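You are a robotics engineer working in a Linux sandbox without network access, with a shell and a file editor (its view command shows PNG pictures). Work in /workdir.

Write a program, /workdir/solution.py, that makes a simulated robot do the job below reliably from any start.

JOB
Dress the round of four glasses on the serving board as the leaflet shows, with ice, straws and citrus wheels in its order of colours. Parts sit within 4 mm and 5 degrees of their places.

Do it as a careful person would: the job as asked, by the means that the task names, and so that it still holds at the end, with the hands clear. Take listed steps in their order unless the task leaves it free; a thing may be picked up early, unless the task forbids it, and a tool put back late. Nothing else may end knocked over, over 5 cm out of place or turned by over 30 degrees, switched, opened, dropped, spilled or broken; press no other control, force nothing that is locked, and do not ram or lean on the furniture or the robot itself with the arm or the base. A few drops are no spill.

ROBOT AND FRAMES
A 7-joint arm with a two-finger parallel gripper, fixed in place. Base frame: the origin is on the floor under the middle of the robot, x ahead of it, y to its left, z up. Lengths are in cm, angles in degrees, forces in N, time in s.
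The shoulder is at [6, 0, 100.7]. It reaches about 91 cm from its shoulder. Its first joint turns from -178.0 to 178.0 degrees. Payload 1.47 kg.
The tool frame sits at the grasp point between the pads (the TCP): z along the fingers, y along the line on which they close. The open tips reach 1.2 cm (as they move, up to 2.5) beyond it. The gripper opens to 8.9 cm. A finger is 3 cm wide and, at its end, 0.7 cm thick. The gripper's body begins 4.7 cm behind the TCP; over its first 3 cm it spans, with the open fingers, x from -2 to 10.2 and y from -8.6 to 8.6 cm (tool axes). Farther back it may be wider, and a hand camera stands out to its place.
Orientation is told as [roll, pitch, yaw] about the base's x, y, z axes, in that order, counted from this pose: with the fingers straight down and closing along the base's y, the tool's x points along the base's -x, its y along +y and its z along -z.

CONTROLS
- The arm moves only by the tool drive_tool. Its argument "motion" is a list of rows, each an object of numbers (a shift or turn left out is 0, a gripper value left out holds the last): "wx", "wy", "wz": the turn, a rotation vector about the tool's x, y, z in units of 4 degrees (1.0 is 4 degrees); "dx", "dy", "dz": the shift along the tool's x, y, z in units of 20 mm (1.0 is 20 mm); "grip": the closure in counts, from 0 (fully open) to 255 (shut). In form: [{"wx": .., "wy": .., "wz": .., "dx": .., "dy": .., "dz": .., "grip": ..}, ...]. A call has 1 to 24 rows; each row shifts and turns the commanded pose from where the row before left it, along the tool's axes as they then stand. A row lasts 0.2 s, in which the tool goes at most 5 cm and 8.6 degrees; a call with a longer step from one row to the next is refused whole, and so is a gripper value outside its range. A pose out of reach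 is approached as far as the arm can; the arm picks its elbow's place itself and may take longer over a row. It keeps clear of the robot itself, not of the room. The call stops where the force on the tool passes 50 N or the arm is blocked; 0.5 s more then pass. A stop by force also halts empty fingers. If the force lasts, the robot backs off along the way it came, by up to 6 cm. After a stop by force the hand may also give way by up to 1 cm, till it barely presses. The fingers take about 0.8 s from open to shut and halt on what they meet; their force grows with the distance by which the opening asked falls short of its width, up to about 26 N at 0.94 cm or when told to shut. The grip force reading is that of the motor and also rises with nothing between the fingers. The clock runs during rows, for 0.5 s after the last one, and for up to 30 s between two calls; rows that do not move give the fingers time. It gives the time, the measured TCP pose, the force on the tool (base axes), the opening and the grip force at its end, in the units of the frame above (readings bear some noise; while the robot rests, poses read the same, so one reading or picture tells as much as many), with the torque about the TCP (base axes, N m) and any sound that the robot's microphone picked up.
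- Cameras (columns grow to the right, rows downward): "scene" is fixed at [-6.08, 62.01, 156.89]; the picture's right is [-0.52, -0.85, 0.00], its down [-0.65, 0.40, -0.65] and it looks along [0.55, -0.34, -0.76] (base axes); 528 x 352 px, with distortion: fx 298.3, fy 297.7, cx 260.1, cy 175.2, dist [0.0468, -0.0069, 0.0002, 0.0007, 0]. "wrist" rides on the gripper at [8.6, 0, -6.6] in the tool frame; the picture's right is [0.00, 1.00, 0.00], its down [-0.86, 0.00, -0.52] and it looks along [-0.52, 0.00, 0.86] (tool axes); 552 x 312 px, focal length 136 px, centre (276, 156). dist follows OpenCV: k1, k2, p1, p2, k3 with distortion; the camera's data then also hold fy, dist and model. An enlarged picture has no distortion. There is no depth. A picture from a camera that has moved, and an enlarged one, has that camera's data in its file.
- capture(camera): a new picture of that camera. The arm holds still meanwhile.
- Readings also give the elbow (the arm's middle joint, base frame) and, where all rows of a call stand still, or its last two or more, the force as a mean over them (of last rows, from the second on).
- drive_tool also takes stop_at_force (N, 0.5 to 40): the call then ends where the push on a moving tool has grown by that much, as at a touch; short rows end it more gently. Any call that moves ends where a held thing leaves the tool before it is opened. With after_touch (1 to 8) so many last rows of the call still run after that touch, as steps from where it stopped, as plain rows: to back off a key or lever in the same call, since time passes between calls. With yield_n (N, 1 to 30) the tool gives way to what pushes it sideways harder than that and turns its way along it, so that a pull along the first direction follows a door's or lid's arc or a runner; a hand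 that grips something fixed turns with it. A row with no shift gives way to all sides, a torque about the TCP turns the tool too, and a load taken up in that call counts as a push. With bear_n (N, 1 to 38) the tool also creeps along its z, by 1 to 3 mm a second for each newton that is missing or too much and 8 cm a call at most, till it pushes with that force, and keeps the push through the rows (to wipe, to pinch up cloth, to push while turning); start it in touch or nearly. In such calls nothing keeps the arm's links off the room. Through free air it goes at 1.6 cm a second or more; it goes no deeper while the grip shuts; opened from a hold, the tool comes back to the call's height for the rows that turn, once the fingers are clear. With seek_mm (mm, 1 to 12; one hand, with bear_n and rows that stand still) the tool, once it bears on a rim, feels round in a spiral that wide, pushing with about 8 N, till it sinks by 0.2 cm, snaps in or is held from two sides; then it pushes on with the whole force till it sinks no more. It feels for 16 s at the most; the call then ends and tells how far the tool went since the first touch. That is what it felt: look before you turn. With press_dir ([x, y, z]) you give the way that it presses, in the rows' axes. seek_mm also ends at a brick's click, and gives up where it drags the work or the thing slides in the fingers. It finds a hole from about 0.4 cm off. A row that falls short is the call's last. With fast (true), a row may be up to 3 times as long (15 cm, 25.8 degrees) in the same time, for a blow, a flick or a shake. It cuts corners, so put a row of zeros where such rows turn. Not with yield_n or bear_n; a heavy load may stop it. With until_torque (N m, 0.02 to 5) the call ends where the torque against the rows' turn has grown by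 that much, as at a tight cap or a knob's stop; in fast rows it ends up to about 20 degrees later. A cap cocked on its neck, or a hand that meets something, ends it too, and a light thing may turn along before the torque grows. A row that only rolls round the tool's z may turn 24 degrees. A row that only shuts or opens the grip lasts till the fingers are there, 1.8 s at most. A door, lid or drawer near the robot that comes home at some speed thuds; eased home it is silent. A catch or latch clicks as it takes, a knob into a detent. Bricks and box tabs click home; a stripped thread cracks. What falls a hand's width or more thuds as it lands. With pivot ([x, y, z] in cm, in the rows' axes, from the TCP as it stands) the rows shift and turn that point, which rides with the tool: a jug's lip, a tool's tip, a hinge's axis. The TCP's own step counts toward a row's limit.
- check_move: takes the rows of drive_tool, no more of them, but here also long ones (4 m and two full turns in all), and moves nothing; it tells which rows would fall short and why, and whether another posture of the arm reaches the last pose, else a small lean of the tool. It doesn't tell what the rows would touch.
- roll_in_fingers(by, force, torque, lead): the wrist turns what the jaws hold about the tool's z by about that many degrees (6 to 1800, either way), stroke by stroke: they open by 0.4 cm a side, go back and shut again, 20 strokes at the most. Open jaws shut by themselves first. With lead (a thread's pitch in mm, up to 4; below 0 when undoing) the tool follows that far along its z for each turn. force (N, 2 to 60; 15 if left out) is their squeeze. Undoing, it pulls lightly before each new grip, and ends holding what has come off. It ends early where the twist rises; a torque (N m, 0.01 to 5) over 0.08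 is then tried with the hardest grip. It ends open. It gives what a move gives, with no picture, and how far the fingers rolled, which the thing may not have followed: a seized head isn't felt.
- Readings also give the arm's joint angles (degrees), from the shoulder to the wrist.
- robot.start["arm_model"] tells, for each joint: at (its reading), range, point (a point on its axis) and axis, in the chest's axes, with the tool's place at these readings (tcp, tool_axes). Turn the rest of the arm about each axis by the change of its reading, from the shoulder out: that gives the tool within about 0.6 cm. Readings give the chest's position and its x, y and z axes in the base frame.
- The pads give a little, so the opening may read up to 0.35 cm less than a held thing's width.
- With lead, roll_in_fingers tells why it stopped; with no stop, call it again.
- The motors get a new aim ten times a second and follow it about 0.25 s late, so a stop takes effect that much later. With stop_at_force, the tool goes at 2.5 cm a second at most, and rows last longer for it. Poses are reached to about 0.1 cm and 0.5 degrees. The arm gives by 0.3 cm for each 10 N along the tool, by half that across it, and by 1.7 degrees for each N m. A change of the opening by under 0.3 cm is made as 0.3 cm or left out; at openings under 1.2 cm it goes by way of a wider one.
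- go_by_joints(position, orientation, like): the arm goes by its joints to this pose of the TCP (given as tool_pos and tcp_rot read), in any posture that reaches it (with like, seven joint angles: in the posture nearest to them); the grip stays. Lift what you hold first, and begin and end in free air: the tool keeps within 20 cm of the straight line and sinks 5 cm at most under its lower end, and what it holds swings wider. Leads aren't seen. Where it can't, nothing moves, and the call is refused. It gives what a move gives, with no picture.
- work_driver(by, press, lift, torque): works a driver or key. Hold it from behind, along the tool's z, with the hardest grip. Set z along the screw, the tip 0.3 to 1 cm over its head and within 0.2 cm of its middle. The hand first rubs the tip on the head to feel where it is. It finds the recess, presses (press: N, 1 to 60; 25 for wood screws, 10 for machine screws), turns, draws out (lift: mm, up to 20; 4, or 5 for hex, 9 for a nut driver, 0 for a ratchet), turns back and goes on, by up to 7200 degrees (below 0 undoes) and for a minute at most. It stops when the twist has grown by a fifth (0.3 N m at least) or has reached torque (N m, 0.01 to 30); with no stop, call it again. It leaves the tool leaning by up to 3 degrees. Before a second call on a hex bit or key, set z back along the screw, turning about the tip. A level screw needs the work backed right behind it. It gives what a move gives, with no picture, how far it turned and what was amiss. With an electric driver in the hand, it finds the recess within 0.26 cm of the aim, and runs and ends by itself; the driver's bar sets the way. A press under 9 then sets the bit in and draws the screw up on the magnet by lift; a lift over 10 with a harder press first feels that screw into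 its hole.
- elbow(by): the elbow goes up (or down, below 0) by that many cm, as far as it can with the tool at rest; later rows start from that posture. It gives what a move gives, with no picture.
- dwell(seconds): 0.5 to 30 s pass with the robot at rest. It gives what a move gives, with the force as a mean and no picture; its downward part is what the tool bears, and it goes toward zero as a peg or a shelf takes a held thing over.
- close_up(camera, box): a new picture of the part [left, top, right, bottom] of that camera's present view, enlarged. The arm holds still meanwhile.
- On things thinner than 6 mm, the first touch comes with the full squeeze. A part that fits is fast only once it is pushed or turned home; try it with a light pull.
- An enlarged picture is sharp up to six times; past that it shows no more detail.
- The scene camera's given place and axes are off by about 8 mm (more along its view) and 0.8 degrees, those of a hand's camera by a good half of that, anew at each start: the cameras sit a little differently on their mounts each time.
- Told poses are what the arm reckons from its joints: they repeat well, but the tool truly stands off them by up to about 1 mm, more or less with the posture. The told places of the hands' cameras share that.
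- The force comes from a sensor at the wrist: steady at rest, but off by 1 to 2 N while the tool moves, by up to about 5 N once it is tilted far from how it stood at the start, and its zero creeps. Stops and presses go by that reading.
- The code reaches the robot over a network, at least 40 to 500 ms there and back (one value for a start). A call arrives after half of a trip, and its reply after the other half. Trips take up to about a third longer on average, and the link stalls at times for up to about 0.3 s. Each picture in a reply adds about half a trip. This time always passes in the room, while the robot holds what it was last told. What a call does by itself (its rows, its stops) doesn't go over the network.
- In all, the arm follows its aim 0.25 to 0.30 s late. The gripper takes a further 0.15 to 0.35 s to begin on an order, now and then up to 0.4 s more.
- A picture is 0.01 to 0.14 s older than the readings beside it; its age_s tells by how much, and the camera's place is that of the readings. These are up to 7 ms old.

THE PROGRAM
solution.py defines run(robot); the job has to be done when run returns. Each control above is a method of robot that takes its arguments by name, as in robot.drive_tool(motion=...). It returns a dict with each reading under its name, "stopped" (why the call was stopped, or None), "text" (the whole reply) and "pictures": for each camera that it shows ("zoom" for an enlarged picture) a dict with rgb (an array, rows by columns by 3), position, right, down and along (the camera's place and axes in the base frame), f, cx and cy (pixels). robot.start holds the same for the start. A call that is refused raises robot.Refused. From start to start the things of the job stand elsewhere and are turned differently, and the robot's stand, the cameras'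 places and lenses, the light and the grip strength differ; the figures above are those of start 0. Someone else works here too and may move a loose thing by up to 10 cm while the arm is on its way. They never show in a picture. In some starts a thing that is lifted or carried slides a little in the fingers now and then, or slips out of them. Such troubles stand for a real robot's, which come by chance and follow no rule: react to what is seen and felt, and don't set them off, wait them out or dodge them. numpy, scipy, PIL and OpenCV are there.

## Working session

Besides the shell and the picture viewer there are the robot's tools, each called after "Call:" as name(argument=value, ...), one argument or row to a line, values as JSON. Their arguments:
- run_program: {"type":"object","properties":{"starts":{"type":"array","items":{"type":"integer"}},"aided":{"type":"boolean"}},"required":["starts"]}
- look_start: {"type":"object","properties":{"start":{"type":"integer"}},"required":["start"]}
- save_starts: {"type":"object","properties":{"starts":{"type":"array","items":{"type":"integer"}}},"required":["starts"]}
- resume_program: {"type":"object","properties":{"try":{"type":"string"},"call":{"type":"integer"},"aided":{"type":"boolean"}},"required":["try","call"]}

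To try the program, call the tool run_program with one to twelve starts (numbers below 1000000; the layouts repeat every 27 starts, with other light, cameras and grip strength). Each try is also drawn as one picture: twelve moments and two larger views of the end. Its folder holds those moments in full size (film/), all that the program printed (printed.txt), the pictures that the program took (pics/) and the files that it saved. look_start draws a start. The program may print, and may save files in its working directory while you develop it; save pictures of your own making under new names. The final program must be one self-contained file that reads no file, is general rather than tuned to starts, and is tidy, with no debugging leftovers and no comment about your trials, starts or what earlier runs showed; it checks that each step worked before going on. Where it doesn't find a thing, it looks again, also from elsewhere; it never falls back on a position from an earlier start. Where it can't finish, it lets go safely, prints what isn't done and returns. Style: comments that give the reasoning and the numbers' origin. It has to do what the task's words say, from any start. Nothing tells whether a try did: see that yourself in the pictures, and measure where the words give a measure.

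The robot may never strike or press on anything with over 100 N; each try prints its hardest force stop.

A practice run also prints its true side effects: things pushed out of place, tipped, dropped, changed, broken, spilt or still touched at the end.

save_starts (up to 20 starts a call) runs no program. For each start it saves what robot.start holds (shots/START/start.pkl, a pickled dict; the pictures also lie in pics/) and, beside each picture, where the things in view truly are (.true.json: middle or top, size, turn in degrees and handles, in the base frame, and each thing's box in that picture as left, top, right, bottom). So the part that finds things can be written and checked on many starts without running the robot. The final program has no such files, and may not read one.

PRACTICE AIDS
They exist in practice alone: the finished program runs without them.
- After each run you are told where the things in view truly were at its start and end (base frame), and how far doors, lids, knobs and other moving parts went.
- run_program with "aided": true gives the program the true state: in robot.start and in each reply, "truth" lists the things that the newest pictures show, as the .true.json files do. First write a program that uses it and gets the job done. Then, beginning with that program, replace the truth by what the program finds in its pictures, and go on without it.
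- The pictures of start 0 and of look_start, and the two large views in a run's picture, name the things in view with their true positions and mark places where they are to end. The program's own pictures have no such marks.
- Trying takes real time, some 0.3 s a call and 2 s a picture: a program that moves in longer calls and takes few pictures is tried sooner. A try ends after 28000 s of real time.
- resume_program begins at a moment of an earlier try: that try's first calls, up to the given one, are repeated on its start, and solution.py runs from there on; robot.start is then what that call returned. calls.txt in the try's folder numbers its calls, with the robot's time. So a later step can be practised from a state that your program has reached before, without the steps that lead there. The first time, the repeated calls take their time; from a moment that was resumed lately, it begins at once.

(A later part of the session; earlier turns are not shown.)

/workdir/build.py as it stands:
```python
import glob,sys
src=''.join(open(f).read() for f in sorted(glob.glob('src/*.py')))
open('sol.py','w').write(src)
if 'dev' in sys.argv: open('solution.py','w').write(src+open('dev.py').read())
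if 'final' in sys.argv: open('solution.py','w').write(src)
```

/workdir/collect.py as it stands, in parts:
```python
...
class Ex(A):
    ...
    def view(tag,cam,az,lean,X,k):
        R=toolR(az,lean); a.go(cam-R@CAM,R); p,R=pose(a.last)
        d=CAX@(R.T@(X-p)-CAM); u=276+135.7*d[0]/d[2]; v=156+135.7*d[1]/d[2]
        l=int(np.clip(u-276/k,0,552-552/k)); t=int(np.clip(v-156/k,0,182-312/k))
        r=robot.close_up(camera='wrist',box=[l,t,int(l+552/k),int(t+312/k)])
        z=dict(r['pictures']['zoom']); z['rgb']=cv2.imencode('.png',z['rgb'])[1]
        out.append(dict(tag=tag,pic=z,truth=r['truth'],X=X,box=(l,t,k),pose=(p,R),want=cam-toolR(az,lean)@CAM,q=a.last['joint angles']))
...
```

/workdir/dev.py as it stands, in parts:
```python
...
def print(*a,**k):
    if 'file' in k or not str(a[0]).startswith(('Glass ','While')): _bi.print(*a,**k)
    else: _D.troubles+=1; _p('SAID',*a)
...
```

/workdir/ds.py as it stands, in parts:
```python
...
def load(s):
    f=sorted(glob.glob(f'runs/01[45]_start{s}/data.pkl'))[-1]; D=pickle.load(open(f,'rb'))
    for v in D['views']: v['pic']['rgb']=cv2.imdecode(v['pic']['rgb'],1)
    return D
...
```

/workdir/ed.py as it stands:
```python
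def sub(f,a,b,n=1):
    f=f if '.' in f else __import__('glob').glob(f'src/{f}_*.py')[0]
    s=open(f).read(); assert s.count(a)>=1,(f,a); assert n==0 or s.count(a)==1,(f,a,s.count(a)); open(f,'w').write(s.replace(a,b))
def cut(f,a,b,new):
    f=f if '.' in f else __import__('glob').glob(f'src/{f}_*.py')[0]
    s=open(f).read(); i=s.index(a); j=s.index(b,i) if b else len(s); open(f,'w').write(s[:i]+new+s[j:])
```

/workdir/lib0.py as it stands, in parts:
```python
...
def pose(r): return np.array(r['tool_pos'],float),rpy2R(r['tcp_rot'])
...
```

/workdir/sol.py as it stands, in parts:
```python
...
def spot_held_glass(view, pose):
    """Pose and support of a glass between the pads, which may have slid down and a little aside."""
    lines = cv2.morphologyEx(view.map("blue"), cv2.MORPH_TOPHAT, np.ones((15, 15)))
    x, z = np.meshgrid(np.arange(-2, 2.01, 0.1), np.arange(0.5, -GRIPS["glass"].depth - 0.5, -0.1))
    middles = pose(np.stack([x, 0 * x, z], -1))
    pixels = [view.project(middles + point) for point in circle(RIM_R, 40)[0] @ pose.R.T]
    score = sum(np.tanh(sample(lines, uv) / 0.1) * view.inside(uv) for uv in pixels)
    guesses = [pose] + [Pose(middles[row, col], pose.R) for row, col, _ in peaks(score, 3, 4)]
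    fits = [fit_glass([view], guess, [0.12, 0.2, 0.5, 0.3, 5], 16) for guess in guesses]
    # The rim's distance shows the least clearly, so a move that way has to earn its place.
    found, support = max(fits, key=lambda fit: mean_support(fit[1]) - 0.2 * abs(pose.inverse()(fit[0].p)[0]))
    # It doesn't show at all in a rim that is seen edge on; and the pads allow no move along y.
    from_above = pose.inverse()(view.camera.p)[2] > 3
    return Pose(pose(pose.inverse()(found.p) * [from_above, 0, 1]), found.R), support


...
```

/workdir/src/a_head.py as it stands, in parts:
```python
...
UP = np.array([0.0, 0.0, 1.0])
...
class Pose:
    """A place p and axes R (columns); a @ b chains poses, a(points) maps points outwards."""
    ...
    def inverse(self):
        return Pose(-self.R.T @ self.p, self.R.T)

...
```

```bash
cd /workdir && timeout 550 python t35.py 2>&1 | tail -30; python - <<'E'
import pickle
r=pickle.load(open('v/heldglass.pkl','rb'))
print(r[0]['true'])
E
```

```text
-1 0 1 before [0.11 0.02 0.22] after [0.28 0.03 0.17]
0 1 14 before [0.63 0.05 2.38] after [0.65 0.07 2.26]
1 2 3 before [1.08 0.66 4.52] after [0.71 0.77 4.52]
5 20 141 before [0.11 0.07 0.28] after [0.11 0.08 0.09]
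031_start8 26 [9.2 0.  0. ] [ 2.02  0.1  -0.01] [ 2.07  0.08 -0.08] 0.45 0.45
031_start8 28 [11.1  0.   0. ] [ 0.32  0.05 -0.03] [ 0.39 -0.07 -0.03] 0.71 0.71
032_start0 58 [11.  -0.1 -6.6] [0.21 0.11 0.14] [ 0.35 -0.09 -0.02] 0.32 0.32
032_start0 62 [10.9  0.2 -6.4] [ 0.31 -0.15 -0.14] [ 0.4  -0.05 -0.05] 0.27 0.27
032_start0 63 [10.9  0.2 -6.5] [ 0.31 -0.16 -0.09] [ 0.38 -0.04 -0.06] 0.28 0.28
032_start0 69 [11.   0.  -6.7] [ 0.13 -0.    0.07] [ 0.38  0.   -0.05] 0.26 0.26
032_start18 35 [11.2 -0.   0.1] [0.05 0.01 0.19] [0.41 0.05 0.17] 0.28 0.28
032_start2 25 [11.1  0.   0.1] [0.42 0.02 3.64] [0.56 0.06 0.06] 0.24 0.64
032_start2 61 [11.6 -0.1 -4.7] [ 0.11  0.03 -0.  ] [ 0.47  0.03 -4.77] 0.15 0.42
032_start2 65 [11.  -0.   0.2] [ 0.62  0.05 -4.71] [ 0.61  0.06 -4.92] 0.16 0.16
032_start2 66 [11.  -0.   0.3] [ 0.6   0.03 -4.7 ] [ 0.58  0.05 -4.86] 0.19 0.19
032_start2 67 [11.  -0.   0.2] [ 0.55  0.04 -4.67] [ 0.51  0.06 -4.84] 0.22 0.22
032_start2 78 [11.4 -0.  -4.6] [0.22 0.03 0.03] [ 0.45 -0.59 -4.78] 0.12 0.41
032_start2 82 [10.4  0.7  1.4] [ 1.09 -0.69 -4.55] [ 0.64 -0.76 -4.51] 0.10 0.10
032_start2 83 [10.4  0.7  1.2] [ 1.11 -0.64 -4.49] [ 0.92 -0.75 -4.53] 0.11 0.11
032_start2 84 [10.4  0.6  1.3] [ 1.03 -0.65 -4.51] [ 0.49 -0.8  -4.52] 0.10 0.10
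034_start16 25 [4.8 0.  7.4] [-0.13  0.03 -0.05] [-0.47 -0.08 -0.22] 0.68 0.73
038_start1042 25 [4.8 0.1 7.3] [-0.06 -0.05 -0.03] [-0.51  0.03 -0.23] 0.60 0.71
{'name': 'collins glass', 'centre': [16.3, 46.2, 85.4], 'size': [5.5, 5.5, 13.5], 'yaw': 62.0, 'tilt': 0, 'foot_top_z': [78.6, 92.1]}
```

```bash
cd /workdir && python - <<'E'
from ed import *
sub('c','''    # It doesn't show at all in a rim that is seen edge on; and the pads allow no move along y.
    from_above = pose.inverse()(view.camera.p)[2] > 3
    return Pose(pose(pose.inverse()(found.p) * [from_above, 0, 1]), found.R), support
''','''    move = pose.inverse()(found.p) * [1, 0, 1]      # the pads allow none along y
    if pose.inverse()(view.camera.p)[2] < 3:
        return Pose(pose(move * UP), pose.R), support       # a rim that is seen edge on tells its height only
    return Pose(pose(move), found.R), support
''')
E
python build.py dev; cat > /tmp/e38.txt <<'E'
1010 serving board middle [44.0, 45.2, 75.1], turned -48.0 degrees; collins glass middle [35.4, 54.8, 81.9], turned 108.0 degrees; long ice block middle [46.8, 42.0, 80.8], turned 132.0 degrees; cocktail straw middle [36.8, 56.0, 85.9], turned 163.0 degrees; lime wheel middle [37.1, 52.9, 88.1], turned 133.0 degrees; collins glass middle [52.6, 35.7, 81.9], turned -90.0 degrees; long ice block middle [35.5, 54.6, 80.8], turned -48.0 degrees; cocktail straw middle [42.6, 49.7, 85.9], turned 101.0 degrees; orange wheel middle [42.8, 46.5, 88.1], turned 130.0 degrees; collins glass middle [41.1, 48.4, 81.9], turned -144.0 degrees; long ice block middle [40.9, 48.0, 80.8], turned 47.0 degrees; cocktail straw middle [48.3, 43.4, 85.9], turned 159.0 degrees; collins glass middle [46.8, 42.0, 81.9], turned -35.0 degrees; long ice block middle [52.6, 35.6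, 80.8], turned 41.0 degrees; cocktail straw middle [54.0, 37.1, 85.9], turned 169.0 degrees; lemon wheel middle [54.4, 33.9, 88.1], turned 131.0 degrees
1007 serving board middle [53.7, -11.3, 75.1], turned -84.0 degrees; collins glass middle [54.9, -23.9, 81.9], turned -59.0 degrees; long ice block middle [53.2, -7.1, 80.8], turned 95.0 degrees; cocktail straw middle [54.3, 1.6, 85.9], turned 149.0 degrees; lime wheel middle [52.6, -1.1, 88.1], turned 96.0 degrees; collins glass middle [53.2, -7.1, 81.9], turned 62.0 degrees; long ice block middle [52.4, 1.3, 80.8], turned -176.0 degrees; cocktail straw middle [55.2, -6.9, 85.9], turned 162.0 degrees; orange wheel middle [53.5, -9.6, 88.1], turned -85.0 degrees; collins glass middle [54.1, -15.6, 81.9], turned -138.0 degrees; long ice block middle [54.9, -24.1, 80.8], turned 95.0 degrees; cocktail straw middle [56.1, -15.5, 85.9], turned 140.0 degrees; collins glass middle [52.4, 1.5, 81.9], turned 95.0 degrees; long ice block middle [54.0, -15.5, 80.8], turned 96.0 degrees; cocktail straw middle [56.8, -23.7, 85.9], turned 150.0 degrees; lemon wheel middle [55.2, -26.4, 88.1], turned 95.0 degrees
E
python ev.py < /tmp/e38.txt; grep -nE "ice 1|straw 1|wheel 1" runs/038_start1010/log.txt
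```

```text
1010 ok  glass 0.15 0.09 0.09 0.08 | ice 0.04 0.11 0.34 0.15 yaw 5 | straw 0.12 0.04 0.05 0.07 | wheel 0.19 0.12 0.17 yaw 2
1007 ok  glass 0.16 0.08 0.10 0.13 | ice 0.05 0.15 0.11 0.06 yaw 2 | straw 0.02 0.03 0.18 0.19 | wheel 0.11 0.07 0.20 yaw 1
115:[328 p85 565s] == ice 1
126:[354 p92 604s]  RIGHT ice 1 -0.03 -0.07 -0.08 yaw 1.9 tilt 0.0
181:[477 p120 796s] == straw 1
197:[510 p128 846s]  RIGHT straw 1 -0.02 -0.01 0.00 yaw 0.0 tilt 0.4
262:[644 p157 1044s] == wheel 1
273:[669 p164 1082s]  WRONG wheel 1 -0.09 -0.03 -0.01 yaw -3.7 tilt 0.8
277:[676 p165 1093s] == wheel 1
284:[689 p169 1110s]  RIGHT wheel 1 -0.09 -0.01 -0.04 yaw -1.9 tilt 0.4
304:[722 p180 1155s]  RIGHT wheel 1 -0.11 -0.02 0.03 yaw -2.0 tilt 0.5
306:[722 p180 1155s]  WRONG straw 1 -2.05 -0.70 -0.06 yaw -42.1 tilt 6.4
315:[730 p184 1162s] == straw 1
318:[734 p186 1166s]  WRONG straw 1 -2.00 -0.68 -0.08 yaw -42.3 tilt 2.9
322:[741 p187 1179s] == straw 1
337:[764 p192 1215s] == straw 1
340:[768 p194 1218s]  WRONG straw 1 -2.77 -1.52 -0.12 yaw -41.8 tilt 9.6
344:[778 p195 1237s] == straw 1
356:[800 p200 1268s]  WRONG straw 1 -0.12 -1.37 -0.70 yaw -42.4 tilt 12.0
361:[832 p201 1317s] == straw 1
364:[836 p203 1321s]  WRONG straw 1 -2.97 -1.01 -0.20 yaw -41.6 tilt 11.0
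368:[843 p204 1334s] == straw 1
380:[865 p209 1365s]  RIGHT straw 1 0.02 -0.02 -0.00 yaw 0.0 tilt 0.1
389:[873 p213 1374s]  RIGHT wheel 1 -0.08 -0.08 0.03 yaw -2.0 tilt 0.2
391:[873 p213 1374s]  RIGHT straw 1 0.05 -0.02 -0.02 yaw -42.3 tilt 0.1
```

```bash
cd /workdir && sed -n 262,400p runs/038_start1010/log.txt | cut -c1-170
```

```text
[644 p157 1044s] == wheel 1
[648 p159 1048s]    fit wheel measure [159, 160] sup 1.00 0.97 mv 0.05 0.02 0.08 rot 0.2 0.0 0.4 err -0.02 0.02 -0.00 tilt 0.0/0 yaw 0.2
[648 p159 1048s]  choose orange wheel polar 21 50 82 -68 25 cost 0.00
[652 p160 1055s]    fit wheel pick [161] sup 1.00 mv 0.01 0.04 -0.00 rot 0.0 -0.0 0.0 err -0.01 0.03 -0.00 tilt 0.0/0 yaw 0.3
[656 p160 1061s]  picked w 0.73 F 2.2
[658 p160 1068s]  carried polar 51 59 101 81 25
[659 p161 1068s]    fit wheel regard [162] sup 0.83 mv -0.00 -0.00 -0.01 rot 0.0 0.0 -0.0 err 0.08 0.01 -0.01 tilt 0.1/0 yaw 0.3
[660 p162 1068s]    fit glass find_rim [163] sup 0.85 mv -0.09 0.02 0.00 rot 0.0 -0.0 -0.0 err 0.02 0.01 -0.07 tilt 0.0/0
[663 p162 1074s]  lower rest 0.03 F 0.1 -0.6 -1.1
[669 p164 1082s]    fit glass find_rim [164, 165] sup 0.86 0.86 mv 0.08 -0.04 0.06 rot -0.0 -0.0 -0.0 err 0.01 -0.06 -0.02 tilt 0.0/0
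[669 p164 1082s]    fit wheel wheel_is_right [164, 165] sup 0.83 1.00 mv -0.09 -0.03 -0.02 rot 0.7 -0.0 -3.6 err 0.00 -0.05 -0.12 tilt 0.7/0 yaw -0.3
[669 p164 1082s]  WRONG wheel 1 -0.09 -0.03 -0.01 yaw -3.7 tilt 0.8
[669 p164 1082s]  choose orange wheel polar 51 59 92 78 25 cost 0.52
[672 p165 1086s]    fit wheel pick [166] sup 0.98 mv -0.00 0.01 0.00 rot 0.0 -0.0 0.3 err -0.04 -0.01 -0.11 tilt 0.8/0 yaw -0.1
[676 p165 1093s]  picked w 0.73 F 2.5
[676 p165 1093s] == wheel 1
[678 p165 1095s]  carried polar 51 59 101 81 25
[679 p166 1095s]    fit wheel regard [167] sup 1.00 mv 0.00 -0.01 0.04 rot 0.1 0.0 0.1 err -0.01 -0.05 -0.10 tilt 0.2/1 yaw -0.8
[680 p167 1095s]    fit glass find_rim [168] sup 0.87 mv -0.02 0.00 -0.01 rot 0.0 0.0 0.0 err -0.05 -0.01 -0.02 tilt 0.0/0
[683 p167 1102s]  lower rest -0.00 F 0.4 -1.1 -0.9
[689 p169 1110s]    fit glass find_rim [169, 170] sup 0.87 0.85 mv 0.01 0.01 -0.01 rot -0.0 -0.0 -0.0 err 0.01 -0.05 -0.04 tilt 0.0/0
[689 p169 1110s]    fit wheel wheel_is_right [169, 170] sup 1.00 0.94 mv -0.09 -0.01 -0.04 rot 0.4 -0.0 -1.9 err 0.03 -0.04 -0.13 tilt 0.4/0 yaw 0.4
[689 p169 1110s]  RIGHT wheel 1 -0.09 -0.01 -0.04 yaw -1.9 tilt 0.4
[689 p169 1110s] == wheel 3
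[693 p171 1114s]    fit wheel measure [171, 172] sup 1.00 1.00 mv 0.07 0.04 0.08 rot 0.3 -0.0 -0.4 err -0.05 0.06 -0.03 tilt 0.1/0 yaw 0.3
[693 p171 1114s]  choose yellow wheel polar 23 57 82 -71 25 cost 0.00
[697 p172 1120s]    fit wheel pick [173] sup 1.00 mv 0.01 0.03 0.00 rot 0.0 0.0 0.0 err -0.07 0.00 -0.02 tilt 0.1/0 yaw 0.3
[701 p172 1127s]  picked w 0.73 F 2.7
[703 p172 1134s]  carried polar 34 59 101 98 25
[704 p173 1134s]    fit wheel regard [174] sup 0.73 mv -0.00 -0.01 0.17 rot -0.0 0.0 -0.1 err 0.14 -0.06 0.16 tilt 0.0/0 yaw 0.1
[705 p174 1134s]    fit glass find_rim [175] sup 0.83 mv -0.01 -0.00 0.00 rot -0.0 -0.0 -0.0 err 0.02 -0.09 -0.04 tilt 0.0/0
[708 p174 1140s]  lower rest 0.02 F 0.0 -1.2 -0.5
[714 p176 1148s]    fit glass find_rim [176, 177] sup 0.87 0.85 mv 0.02 -0.00 0.01 rot -0.0 -0.0 -0.0 err 0.10 0.01 -0.03 tilt 0.0/0
[714 p176 1148s]    fit wheel wheel_is_right [176, 177] sup 0.93 1.00 mv -0.05 -0.00 0.05 rot -0.3 0.0 -1.8 err -0.04 0.01 -0.05 tilt 0.3/0 yaw -0.4
[714 p176 1148s]  RIGHT wheel 3 -0.05 -0.00 0.05 yaw -1.8 tilt 0.3
[718 p178 1152s]    fit glass find_rim [178, 179] sup 0.86 0.87 mv 0.01 0.01 -0.01 rot -0.0 -0.0 -0.0 err -0.00 -0.02 -0.04 tilt 0.0/0
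[718 p178 1152s]    fit wheel wheel_is_right [178, 179] sup 0.80 0.83 mv -0.15 0.01 -0.00 rot -0.0 -0.0 0.4 err -0.00 0.00 -0.10 tilt 0.0/0 yaw -0.3
[718 p178 1152s]  RIGHT wheel 0 -0.15 0.01 -0.02 yaw 0.5 tilt 0.1
[718 p178 1152s]    fit straw straw_is_right [178, 179] sup 0.88 0.94 mv 0.01 -0.09 -0.10 rot 0.0 -0.1 0.0 err 0.00 -0.04 -0.20 tilt 0.1/0
[718 p178 1152s]  RIGHT straw 0 0.01 -0.09 -0.10 yaw -0.0 tilt 0.1
[722 p180 1155s]    fit glass find_rim [180, 181] sup 0.87 0.85 mv -0.01 -0.02 0.04 rot -0.0 -0.0 -0.0 err -0.02 -0.05 0.00 tilt 0.0/0
[722 p180 1155s]    fit wheel wheel_is_right [180, 181] sup 0.97 0.92 mv -0.11 -0.02 0.03 rot 0.5 0.0 -2.0 err 0.01 -0.01 -0.07 tilt 0.5/0 yaw 0.3
[722 p180 1155s]  RIGHT wheel 1 -0.11 -0.02 0.03 yaw -2.0 tilt 0.5
[722 p180 1155s]    fit straw straw_is_right [180, 181] sup 1.00 0.98 mv -2.05 -0.70 -0.06 rot -0.6 -6.6 47.7 err -0.09 0.00 -0.10 tilt 6.4/6
[722 p180 1155s]  WRONG straw 1 -2.05 -0.70 -0.06 yaw -42.1 tilt 6.4
[726 p182 1159s]    fit glass find_rim [182, 183] sup 0.93 0.95 mv 0.02 -0.03 -0.00 rot -0.0 -0.0 -0.0 err 0.07 -0.03 -0.04 tilt 0.0/0
[726 p182 1159s]    fit straw straw_is_right [182, 183] sup 0.98 0.98 mv -0.01 -0.04 -0.09 rot 0.1 -0.0 -0.0 err 0.00 -0.03 -0.19 tilt 0.1/0
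[726 p182 1159s]  RIGHT straw 2 -0.01 -0.04 -0.09 yaw -0.0 tilt 0.1
[730 p184 1162s]    fit glass find_rim [184, 185] sup 0.85 0.85 mv -0.00 0.00 -0.01 rot -0.0 -0.0 -0.0 err 0.09 0.01 -0.05 tilt 0.0/0
[730 p184 1162s]    fit wheel wheel_is_right [184, 185] sup 1.00 0.90 mv -0.05 0.00 0.03 rot -0.3 0.0 -1.8 err -0.04 0.01 -0.07 tilt 0.3/0 yaw -0.5
[730 p184 1162s]  RIGHT wheel 3 -0.05 0.00 0.03 yaw -1.8 tilt 0.3
[730 p184 1162s]    fit straw straw_is_right [184, 185] sup 0.76 0.94 mv -0.09 -0.03 -0.07 rot 0.0 -0.2 47.7 err 0.06 0.02 -0.17 tilt 0.2/0
[730 p184 1162s]  RIGHT straw 3 -0.09 -0.03 -0.07 yaw -42.3 tilt 0.2
[730 p184 1162s] == straw 1
[734 p186 1166s]    fit glass find_rim [186, 187] sup 0.87 0.85 mv 0.02 0.02 -0.01 rot -0.0 0.0 -0.0 err 0.01 -0.06 -0.01 tilt 0.0/0
[734 p186 1166s]    fit straw straw_is_right [186, 187] sup 0.96 0.50 mv -2.00 -0.68 -0.08 rot 2.7 -1.3 47.7 err 0.26 0.89 -0.16 tilt 2.9/6
[734 p186 1166s]  WRONG straw 1 -2.00 -0.68 -0.08 yaw -42.3 tilt 2.9
[734 p186 1166s]  choose orange straw polar 56 61 95 -0 18 cost 0.00
[737 p187 1169s]    fit straw pick [188] sup 0.55 mv -0.00 0.05 -0.00 rot 1.3 -0.0 -0.0 err 0.28 1.15 -0.17 tilt 2.8/6
[741 p187 1179s]  picked w 0.69 F 1.2
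[741 p187 1179s] == straw 1
[743 p187 1181s]  carried polar 54 61 111 -11 15
[744 p188 1181s]    fit straw regard [189] sup 0.98 mv 0.18 -0.02 -0.01 rot -0.4 7.6 0.0 err -0.00 -0.03 -0.16 tilt 7.5/7
[745 p189 1181s]    fit glass find_rim [190] sup 0.82 mv -0.04 -0.02 -0.00 rot 0.0 0.0 0.0 err -0.02 -0.04 -0.01 tilt 0.0/0
[747 p189 1186s]   meets False -0.1 -1.3 -0.9 sq 1.5
[750 p189 1191s]  lower rest -0.15 F 0.2 -1.4 -0.6
[751 p190 1191s]    fit straw regard [191] sup 0.98 mv -0.00 -0.00 0.00 rot 0.5 3.3 0.0 err -0.04 0.03 -0.08 tilt 3.9/4
[753 p190 1194s]   meets False 0.2 -1.6 -0.7 sq 0.7
[754 p190 1196s]   meets False 0.2 -1.6 -1.0 sq 1.0
[755 p190 1200s]   meets False 0.3 -1.4 -1.0 sq 1.6
[758 p190 1205s] LIKE 64 -3 0 121 -7 38 15 got 56 -4 8 121 -6 38 14
[762 p192 1209s]    fit glass find_rim [192, 193] sup 0.93 0.86 mv 0.02 0.02 -0.02 rot -0.0 0.0 0.0 err 0.00 -0.04 -0.03 tilt 0.0/0
[762 p192 1209s]    fit straw straw_is_right [192, 193] sup 0.32 0.29 mv 1.14 -4.25 0.08 rot -0.8 -5.0 47.7 err -3.91 -2.50 0.12 tilt 4.9/10
[762 p192 1209s] TROUBLE in straw_is_right the straw can't be made out in the glass
[762 p192 1209s] SAID Glass 2: the straw can't be made out in the glass.
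[764 p192 1215s] == straw 1
[768 p194 1218s]    fit glass find_rim [194, 195] sup 0.85 0.88 mv -0.01 -0.01 0.03 rot -0.0 -0.0 -0.0 err -0.01 -0.04 0.01 tilt 0.0/0
[768 p194 1218s]    fit straw straw_is_right [194, 195] sup 1.00 0.98 mv -2.77 -1.52 -0.12 rot 1.0 -9.8 47.8 err -0.02 0.08 0.01 tilt 9.6/10
[768 p194 1218s]  WRONG straw 1 -2.77 -1.52 -0.12 yaw -41.8 tilt 9.6
[768 p194 1218s]  choose orange straw polar 56 61 95 2 17 cost 0.00
[772 p195 1224s]    fit straw pick [196] sup 0.80 mv 0.01 0.03 0.00 rot -0.1 -0.0 0.0 err -0.01 0.10 0.01 tilt 9.7/10
[778 p195 1237s]  picked w 0.69 F 0.8
[778 p195 1237s] == straw 1
[781 p195 1240s]  carried polar 54 61 111 -12 15
[782 p196 1240s]    fit straw regard [197] sup 0.93 mv -0.00 -0.01 -0.00 rot -0.7 0.1 0.0 err -0.04 0.06 0.07 tilt 0.7/1
[783 p197 1240s]    fit glass find_rim [198] sup 0.81 mv 0.01 -0.00 -0.00 rot 0.0 -0.0 0.0 err 0.01 -0.05 0.01 tilt 0.0/0
[785 p197 1245s]   meets False 0.1 -1.2 -0.8 sq 0.8
[788 p197 1250s]  lower rest -0.06 F 0.0 -1.6 -0.9
[789 p198 1250s]    fit straw regard [199] sup 0.98 mv 0.18 -0.00 -0.01 rot 0.0 0.5 -0.0 err 0.08 0.04 -0.11 tilt 0.7/0
[791 p198 1253s]   meets False 0.2 -1.7 -0.9 sq 1.0
[792 p198 1254s]   meets False 0.3 -1.8 -0.6 sq 0.7
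[793 p198 1259s]   meets False 0.0 -1.8 -0.9 sq 1.0
[800 p200 1268s]    fit glass find_rim [200, 201] sup 0.87 0.85 mv 0.01 -0.00 -0.05 rot -0.0 0.0 -0.0 err 0.00 -0.06 -0.04 tilt 0.0/0
[800 p200 1268s]    fit straw straw_is_right [200, 201] sup 0.82 0.26 mv -0.12 -1.37 -0.70 rot 12.0 2.6 47.7 err 1.08 0.89 -0.59 tilt 12.0/4
[800 p200 1268s]  WRONG straw 1 -0.12 -1.37 -0.70 yaw -42.4 tilt 12.0
[800 p200 1268s]  choose orange straw polar 54 60 95 56 35 cost 0.00
[803 p201 1274s]    fit straw pick [202] sup 0.45 mv 0.13 -0.05 0.00 rot 3.5 0.0 -0.0 err 1.48 0.12 -0.60 tilt 10.7/4
[830 p201 1313s] TROUBLE in pick the fingers closed to 0.6 cm, and not on the orange straw
[830 p201 1313s] SAID Glass 2: the fingers closed to 0.6 cm, and not on the orange straw.
[832 p201 1317s] == straw 1
[836 p203 1321s]    fit glass find_rim [203, 204] sup 0.87 0.82 mv 0.01 0.03 0.01 rot -0.0 0.0 -0.0 err 0.03 -0.05 -0.03 tilt 0.0/0
[836 p203 1321s]    fit straw straw_is_right [203, 204] sup 0.98 0.96 mv -2.97 -1.01 -0.20 rot -3.9 -10.7 47.8 err -0.03 -0.01 -0.02 tilt 11.0/11
[836 p203 1321s]  WRONG straw 1 -2.97 -1.01 -0.20 yaw -41.6 tilt 11.0
[836 p203 1321s]  choose orange straw polar 57 61 95 6 17 cost 0.00
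[839 p204 1325s]    fit straw pick [205] sup 0.82 mv 0.05 0.03 -0.00 rot 0.1 0.0 -0.0 err 0.03 0.04 -0.03 tilt 11.0/11
[843 p204 1334s]  picked w 0.69 F 2.1
[843 p204 1334s] == straw 1
[846 p204 1338s]  carried polar 54 61 111 -12 20
[847 p205 1338s]    fit straw regard [206] sup 0.96 mv -0.00 -0.01 -0.00 rot -0.3 -0.3 0.0 err -0.01 -0.03 -0.00 tilt 0.4/0
[848 p206 1338s]    fit glass find_rim [207] sup 0.83 mv -0.02 -0.05 -0.00 rot 0.0 0.0 0.0 err -0.01 -0.07 -0.03 tilt 0.0/0
[850 p206 1343s]   meets False 0.2 -1.9 -0.9 sq 1.6
[853 p206 1347s]  lower rest 0.03 F 0.0 -1.6 -0.3
[854 p207 1347s]    fit straw regard [208] sup 0.98 mv -0.00 0.00 -0.00 rot 0.1 -0.1 -0.0 err -0.04 0.05 -0.10 tilt 0.3/1
[856 p207 1350s]   meets False 0.1 -1.7 -0.9 sq 2.1
[857 p207 1352s]   meets False 0.3 -1.7 -0.5 sq 2.1
[858 p207 1356s]   meets False 0.3 -1.6 -0.9 sq 1.8
[865 p209 1365s]    fit glass find_rim [209, 210] sup 0.82 0.87 mv -0.00 0.04 -0.03 rot -0.0 -0.0 -0.0 err 0.01 -0.04 -0.07 tilt 0.0/0
[865 p209 1365s]    fit straw straw_is_right [209, 210] sup 0.96 0.88 mv 0.02 -0.02 -0.00 rot 0.0 0.1 -0.0 err -0.00 -0.00 -0.10 tilt 0.1/0
[865 p209 1365s]  RIGHT straw 1 0.02 -0.02 -0.00 yaw 0.0 tilt 0.1
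[869 p211 1369s]    fit glass find_rim [211, 212] sup 0.87 0.85 mv -0.03 0.02 0.00 rot -0.0 0.0 0.0 err 0.00 0.01 -0.04 tilt 0.0/0
[869 p211 1369s]    fit wheel wheel_is_right [211, 212] sup 0.77 0.95 mv -0.17 -0.01 -0.02 rot -0.3 -0.0 0.9 err -0.01 0.04 -0.12 tilt 0.3/0 yaw 0.2
[869 p211 1369s]  RIGHT wheel 0 -0.17 -0.01 -0.03 yaw 0.9 tilt 0.3
[869 p211 1369s]    fit straw straw_is_right [211, 212] sup 0.95 0.90 mv -0.00 -0.09 -0.11 rot -0.1 -0.1 0.0 err -0.01 -0.02 -0.21 tilt 0.1/0
[869 p211 1369s]  RIGHT straw 0 -0.00 -0.09 -0.11 yaw 0.0 tilt 0.1
[871 p212 1371s] LIKE 44 -4 0 122 7 38 -15 got 50 -4 -6 122 6 38 -14
[873 p213 1374s]    fit glass find_rim [213, 214] sup 0.86 0.83 mv 0.02 0.00 0.03 rot -0.0 -0.0 -0.0 err 0.02 -0.05 -0.03 tilt 0.0/0
[873 p213 1374s]    fit wheel wheel_is_right [213, 214] sup 0.88 1.00 mv -0.08 -0.08 0.03 rot 0.2 0.0 -2.0 err -0.04 -0.04 -0.07 tilt 0.2/0 yaw 0.3
[873 p213 1374s]  RIGHT wheel 1 -0.08 -0.08 0.03 yaw -2.0 tilt 0.2
[873 p213 1374s]    fit straw straw_is_right [213, 214] sup 0.94 0.94 mv 0.04 -0.04 0.06 rot 0.1 0.0 -0.0 err -0.01 -0.04 -0.03 tilt 0.1/0
[873 p213 1374s]  RIGHT straw 1 0.05 -0.02 -0.02 yaw -42.3 tilt 0.1
[877 p215 1379s]    fit glass find_rim [215, 216] sup 0.95 0.91 mv -0.03 -0.00 0.00 rot -0.0 -0.0 -0.0 err 0.05 -0.01 -0.04 tilt 0.0/0
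[877 p215 1379s]    fit straw straw_is_right [215, 216] sup 0.96 0.96 mv 0.00 -0.06 -0.06 rot 0.0 -0.0 -0.0 err -0.05 -0.03 -0.15 tilt 0.0/0
[877 p215 1379s]  RIGHT straw 2 0.00 -0.06 -0.06 yaw -0.0 tilt 0.0
[881 p217 1382s]    fit glass find_rim [217, 218] sup 0.85 0.84 mv -0.00 0.00 0.06 rot -0.0 -0.0 -0.0 err 0.09 0.01 0.01 tilt 0.0/0
[881 p217 1382s]    fit wheel wheel_is_right [217, 218] sup 0.99 0.95 mv -0.04 0.03 0.03 rot 0.1 -0.0 -1.6 err -0.01 0.00 -0.07 tilt 0.1/0 yaw -0.3
[881 p217 1382s]  RIGHT wheel 3 -0.04 0.03 0.03 yaw -1.7 tilt 0.1
[881 p217 1382s]    fit straw straw_is_right [217, 218] sup 0.88 1.00 mv -0.04 -0.06 0.03 rot 0.1 -0.2 -0.0 err 0.04 -0.03 -0.07 tilt 0.2/0
[881 p217 1382s]  RIGHT straw 3 -0.04 -0.06 0.03 yaw -0.0 tilt 0.2
[881 p217 1382s] LIKE 50 -4 0 101 0 66 -0 got 38 -4 11 101 1 66 -1
```

```bash
cd /workdir && cat src/e_garnish.py; cat pv.py | head -30; cat off.py
```

```text
# ---------------------------------------------------------------------------------------------
# Straws (pose: the upper end, z along the straw) and wheels (pose: the middle, y along the axle)
# ---------------------------------------------------------------------------------------------
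def tint(colours, colour):
    """How strongly logarithmic colours show this hue; the wood scores about 0.35 as orange."""
    cos, sin, _ = heading(HUES[colour])
    red, yellow = colours[..., 0] - colours[..., 1], colours[..., 1] - colours[..., 2]
    along, aside = cos * red + sin * yellow, np.abs(cos * yellow - sin * red)
    shade = np.maximum(along - 2 * np.maximum(aside - 0.15 * along, 0), 0)
    if cos > 0:
        # Shaded wood has the warm hues too, but its red stays under about 100 of 255.
        shade *= np.clip((colours[..., 0] - 4.7) / 0.4, 0, 1)
    return shade.astype(np.float32)


def tinted_edge(colour):
    """Response to an edge that has this hue on its inner side, and no more of it outside."""
    def respond(view, uv):
        shade = blur_along(tint(sample(view.colours, uv), colour), 1.0)
        inner, outer = np.roll(shade, 4, 1), np.roll(shade, -4, 1)
        fitting = np.clip(inner / 0.3, 0, 1) * np.clip((inner - outer + 0.1) / 0.25, 0, 1)
        # The step is taken from plain values, as logarithms would draw it to its darker side.
        step = np.linalg.norm([slope(plane) for plane in cv2.split(sample(view.rgb, uv))], axis=0)
        return fitting * step / 250
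    return respond


def tint_map(view, colour):
    """From 0 to 1, how plainly each pixel shows a part of this hue."""
    if ("tint", colour) not in view.maps:
        tints = {name: tint(view.colours, name) for name in HUES}
        # The table fills much of any picture, so what is no stronger than that isn't a part.
        shade = np.clip((tints[colour] - np.percentile(tints[colour], 75) - 0.08) / 0.25, 0, 1)
        view.maps["tint", colour] = np.float32(shade * (tints[colour] >= np.max(list(tints.values()), 0)))
    return view.maps["tint", colour]


def seen_in(views, maps, points):
    """The sum of the pictures' maps at the points, and how many of the pictures show each."""
    total, count = 0, 0
    for view, image in zip(views, maps):
        uv = view.project(points)
        seen = view.inside(uv) & view.clear(uv)
        total, count = total + seen * sample(image, uv), count + seen
    return np.array([total, count])


def spot_tinted(views, area, colour, heights, blur):
    """The likeliest places of a part of this hue that shows at all these heights."""
    cell, maps = 0.25, [tint_map(view, colour) for view in views]
    total, count = sum(seen_in(views, maps, area.grid(cell, z)) for z in heights)
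    score = np.float32(total / (count + 0.5 * len(heights)))
    score = cv2.GaussianBlur(score, (0, 0), blur / cell) - cv2.GaussianBlur(score, (0, 0), 2 / cell)
    grid = area.grid(cell, heights[-1])
    return [grid[row, col] for row, col, value in peaks(score, 4, 2.5 / cell) if value > 0.03]


def spot_straw(views, area, colour, top):
    """Score and pose of a straw that stands with its end at the height `top`."""
    found = [(0.0, None)]
    for place in spot_tinted(views, area, colour, top - np.linspace(1, 11, 6), 0.25):
        pose = upright(at_height(place, top))
        seeing = showing(views, pose.p - 6 * UP)
        if seeing:
            pose, support = fit_straw(seeing, pose, colour, [1, 1, 0.3, 2, 2], 5)
            found.append((overall(support), pose))
    return max(found, key=lambda entry: entry[0])


def spot_fallen_straw(views, area, colour, table):
    """Score and pose of a straw that lies or leans anyhow: the best line through tinted points."""
    maps = [tint_map(view, colour) for view in views]
    points = []
    for z in table + np.arange(STRAW_R, STRAW_H, 0.5):
        grid = area.grid(0.4, z)
        total, count = seen_in(views, maps, grid)
        points += list(grid[total > 0.5 * count + 0.4])
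    if not points:
        return 0.0, None
    first, second = np.array(points)[np.random.default_rng(0).integers(len(points), size=(2, 3000))]
    axes = unit(second - first + 1e-3 * UP)
    lines = first[:, None] + np.arange(-STRAW_H, STRAW_H + 0.1, 0.5)[:, None] * axes[:, None]
    # A straw is tinted all along its length and not beside it, unlike the wheels and the print.
    aside = 0.9 * unit(np.cross(axes, UP + [0.01, 0, 0]))[:, None]
    middle, left, right = (total / (count + 0.5) for total, count in
                           (seen_in(views, maps, lines + k * aside) for k in (0, -1, 1)))
    evidence = (middle - (left + right) / 2) * (lines[..., 2] > table - 0.3)
    score = cv2.blur(evidence, (int(2 * STRAW_H) + 1, 1), borderType=cv2.BORDER_CONSTANT)
    line, step = np.unravel_index(np.argmax(score), score.shape)
    axis = axes[line] if axes[line, 2] > 0 else -axes[line]
    pose = Pose(lines[line, step] + axis * STRAW_H / 2, swing(UP, axis))
    pose, support = fit_straw(showing(views, lines[line, step]) or views, pose, colour, [1, 1, 1, 4, 4], 8,
                              (0.0, STRAW_H))
    return overall(support), pose


def fit_straw(views, pose, colour, spread, reach, shown=(0.0, 11.0)):
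    """Fit the stretch `shown` of a straw, counted from its upper end; `spread` as for a glass."""
    along = np.linspace(shown[0] + 0.3, shown[1] - 0.3, 20)
    ends = np.r_[np.ones(40, bool), np.full(16, shown[0] == 0), np.full(16, shown[1] == STRAW_H)]

    def outline(x, view):
        placed = pose.nudged(np.r_[x, 0])
        uv, normal, use, _ = cylinder_outline(view, placed.p, placed.axis, STRAW_R, STRAW_H, along)
        return uv, normal, use & ends

    x, support = fit_outline(views, outline, spread, narrowing(reach, 2), tinted_edge(colour), 0.04,
                             slack(views))
    return pose.nudged(np.r_[x, 0]), support


def straw_end(view, pose):
    """By how much a held straw's upper end seems lower than in this pose, and its far edge there.

    That end is in deep shade between the pads: strongly coloured, or nearly black in its hollow.
    """
    aside = unit(np.cross(pose.p - view.camera.p, pose.axis))
    slides, offsets = np.arange(-1.5, GRIPS["straw"].depth, 0.05), np.linspace(-0.2, 0.2, 9)
    edges = pose.p + STRAW_R * np.cross(pose.axis, aside) - slides[:, None] * pose.axis
    rgb = cv2.blur(sample(view.rgb, view.project(edges[:, None] + offsets[:, None] * aside)), (2, 2))
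    # In the wood, red is the strongest of the three colours, and blue has at least 0.4 of it.
    strongest = rgb.max(-1)
    straw = (rgb[..., 2] < 0.3 * strongest) | (rgb[..., 0] < 0.6 * strongest) | (strongest < 10)
    first = min(np.argmin(np.cumsum(straw.mean(1) - 0.65)) + 1, len(slides) - 1)
    return slides[first], edges[first]


def spot_held_straw(view, pose, colour, gauged):
    """Pose and support of a straw between the pads.

    In one picture, a straw that has slid down looks like one that sits nearer the pads' front.
    Only when its height has been `gauged` by touch does the upper end tell where across the pads it is.
    """
    slide, edge = straw_end(view, pose)
    sight = unit(edge - view.camera.p) @ pose.R
    if gauged and sight[2] < -0.5:
        top = pose([slide * sight[0] / sight[2], 0, 0])
        pose = Pose(top, swing(pose.axis, top - pose([0, 0, -STRAW_H])) @ pose.R)
    elif not gauged and slide > 0.6:
        pose = pose.shifted(-pose.axis * slide)
    # A knock at its foot swivels the straw between the pads, by more than one fit can follow.
    pads = Pose(-UP * GRIPS["straw"].depth / 2)
    fits = [fit_straw([view], pose @ pads.nudged([0, 0, 0, 0, angle, 0]) @ pads.inverse(), colour,
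                      [0.02, 0.05, 0.01, 1, 3], 30, (3.0, STRAW_H)) for angle in (0, -8, 8, -16, 16)]
    return fits[0] if mean_support(fits[0][1]) > 0.6 else best_fit(fits)


def fit_wheel(views, pose, colour, spread, reach):
    """Fit a wheel's upper part, clear of its slit.  `spread`: three shifts, lean and yaw."""
    def moved(x):
        return pose.nudged(np.r_[x[:4], 0, x[4]])

    def outline(x, view):
        placed = moved(x)
        axle = placed.R[:, 1]
        uv, normal, use, points = cylinder_outline(
            view, placed.p + axle * WHEEL_T / 2, axle, WHEEL_R, WHEEL_T, np.linspace(0.2, 0.5, 4))
        return uv, normal, use & ((points - placed.p) @ placed.axis > -1.2)

    x, support = fit_outline(views, outline, spread, narrowing(reach, 2), tinted_edge(colour), 0.04,
                             slack(views))
    return moved(x), support


def spot_wheel(views, area, colour, z):
    """Score and pose of a wheel that hangs with its middle at the height z."""
    found = [(0.0, None)]
    for place in spot_tinted(views, area, colour, z + np.array([0.5, 1.3, 2.1]), 0.8):
        seeing = showing(views, place)
        for yaw in np.arange(0, 180, 30.0) if seeing else ():
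            pose = upright(at_height(place, z), yaw)
            pose, support = fit_wheel(seeing, pose, colour, [1, 1, 0.1, 1, 20], 6)
            found.append((overall(support), pose))
    return max(found, key=lambda entry: entry[0])
from sol import *
from ds import sheet
import pickle,glob
def loadrun(name):
    D=pickle.load(open(glob.glob(f'runs/{name}/data.pkl')[0],'rb')); return D
def getview(D,i):
    d=D['views'][i]
    if 'V' not in d:
        p=dict(d['pic']); p['rgb']=cv2.imdecode(p['png'],1); v=View(p,d['mount']); d['V']=v
        if d['tool'] is not None and 'dist' not in p:
            v.fingers=finger_mask(v,Pose(*d['tool']),d['width'])
    return d['V']
def dots(v,uv,k=1,col=(0,255,0),im=None):
    if im is None: im=np.ascontiguousarray(cv2.resize(v.rgb,None,fx=k,fy=k,interpolation=cv2.INTER_CUBIC))
    for p in uv: cv2.circle(im,tuple(np.round(((np.clip(p,-999,2000)+.5)*k-.5)*16).astype(int)),14,col,-1,cv2.LINE_AA,4)
    return im
def model(v,kind,pose):
    if kind=='glass': return v.project(pose(circle(RIM_R,40)[0]))
    if kind=='ice': uv,n,u=block_outline(v,block_edges(.5),pose,True); u=u|block_outline(v,block_edges(.5),pose,False)[2]; return uv[u]
    if kind=='straw': uv,n,u,_=cylinder_outline(v,pose.p,pose.axis,STRAW_R,STRAW_H,np.linspace(0,19,20)); return uv[u]
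    if kind=='wheel': a=pose.R[:,1]; uv,n,u,_=cylinder_outline(v,pose.p+a*WHEEL_T/2,a,WHEEL_R,WHEEL_T,np.linspace(.2,.5,4)); return uv[u]
    if kind=='board': return v.project(pose(board_edges()[0]))
def show(D,i,k=1):
    v=getview(D,i); im=dots(v,[],k)
    if v.fingers is not None:
        for c in cv2.findContours(np.uint8(v.fingers),cv2.RETR_LIST,cv2.CHAIN_APPROX_SIMPLE)[0]: cv2.polylines(im,[np.int32(c*k)],True,(0,160,255),1)
    last={}
    for c in D['cases']:
        if i in c['views'] and (c['kind'] not in last or np.nanmean(c['sup'])>np.nanmean(last[c['kind']]['sup'])): last[c['kind']]=c
    for c in last.values():
from pv import *
class Fake:
    class Refused(Exception): pass
def offjob(D,n=None):
    r=Fake(); r.start=dict(D['start']); p=dict(D['views'][0]['pic']); p['rgb']=cv2.imdecode(p['png'],1); r.start['pictures']={'wrist':p}
    return Job(r)
```

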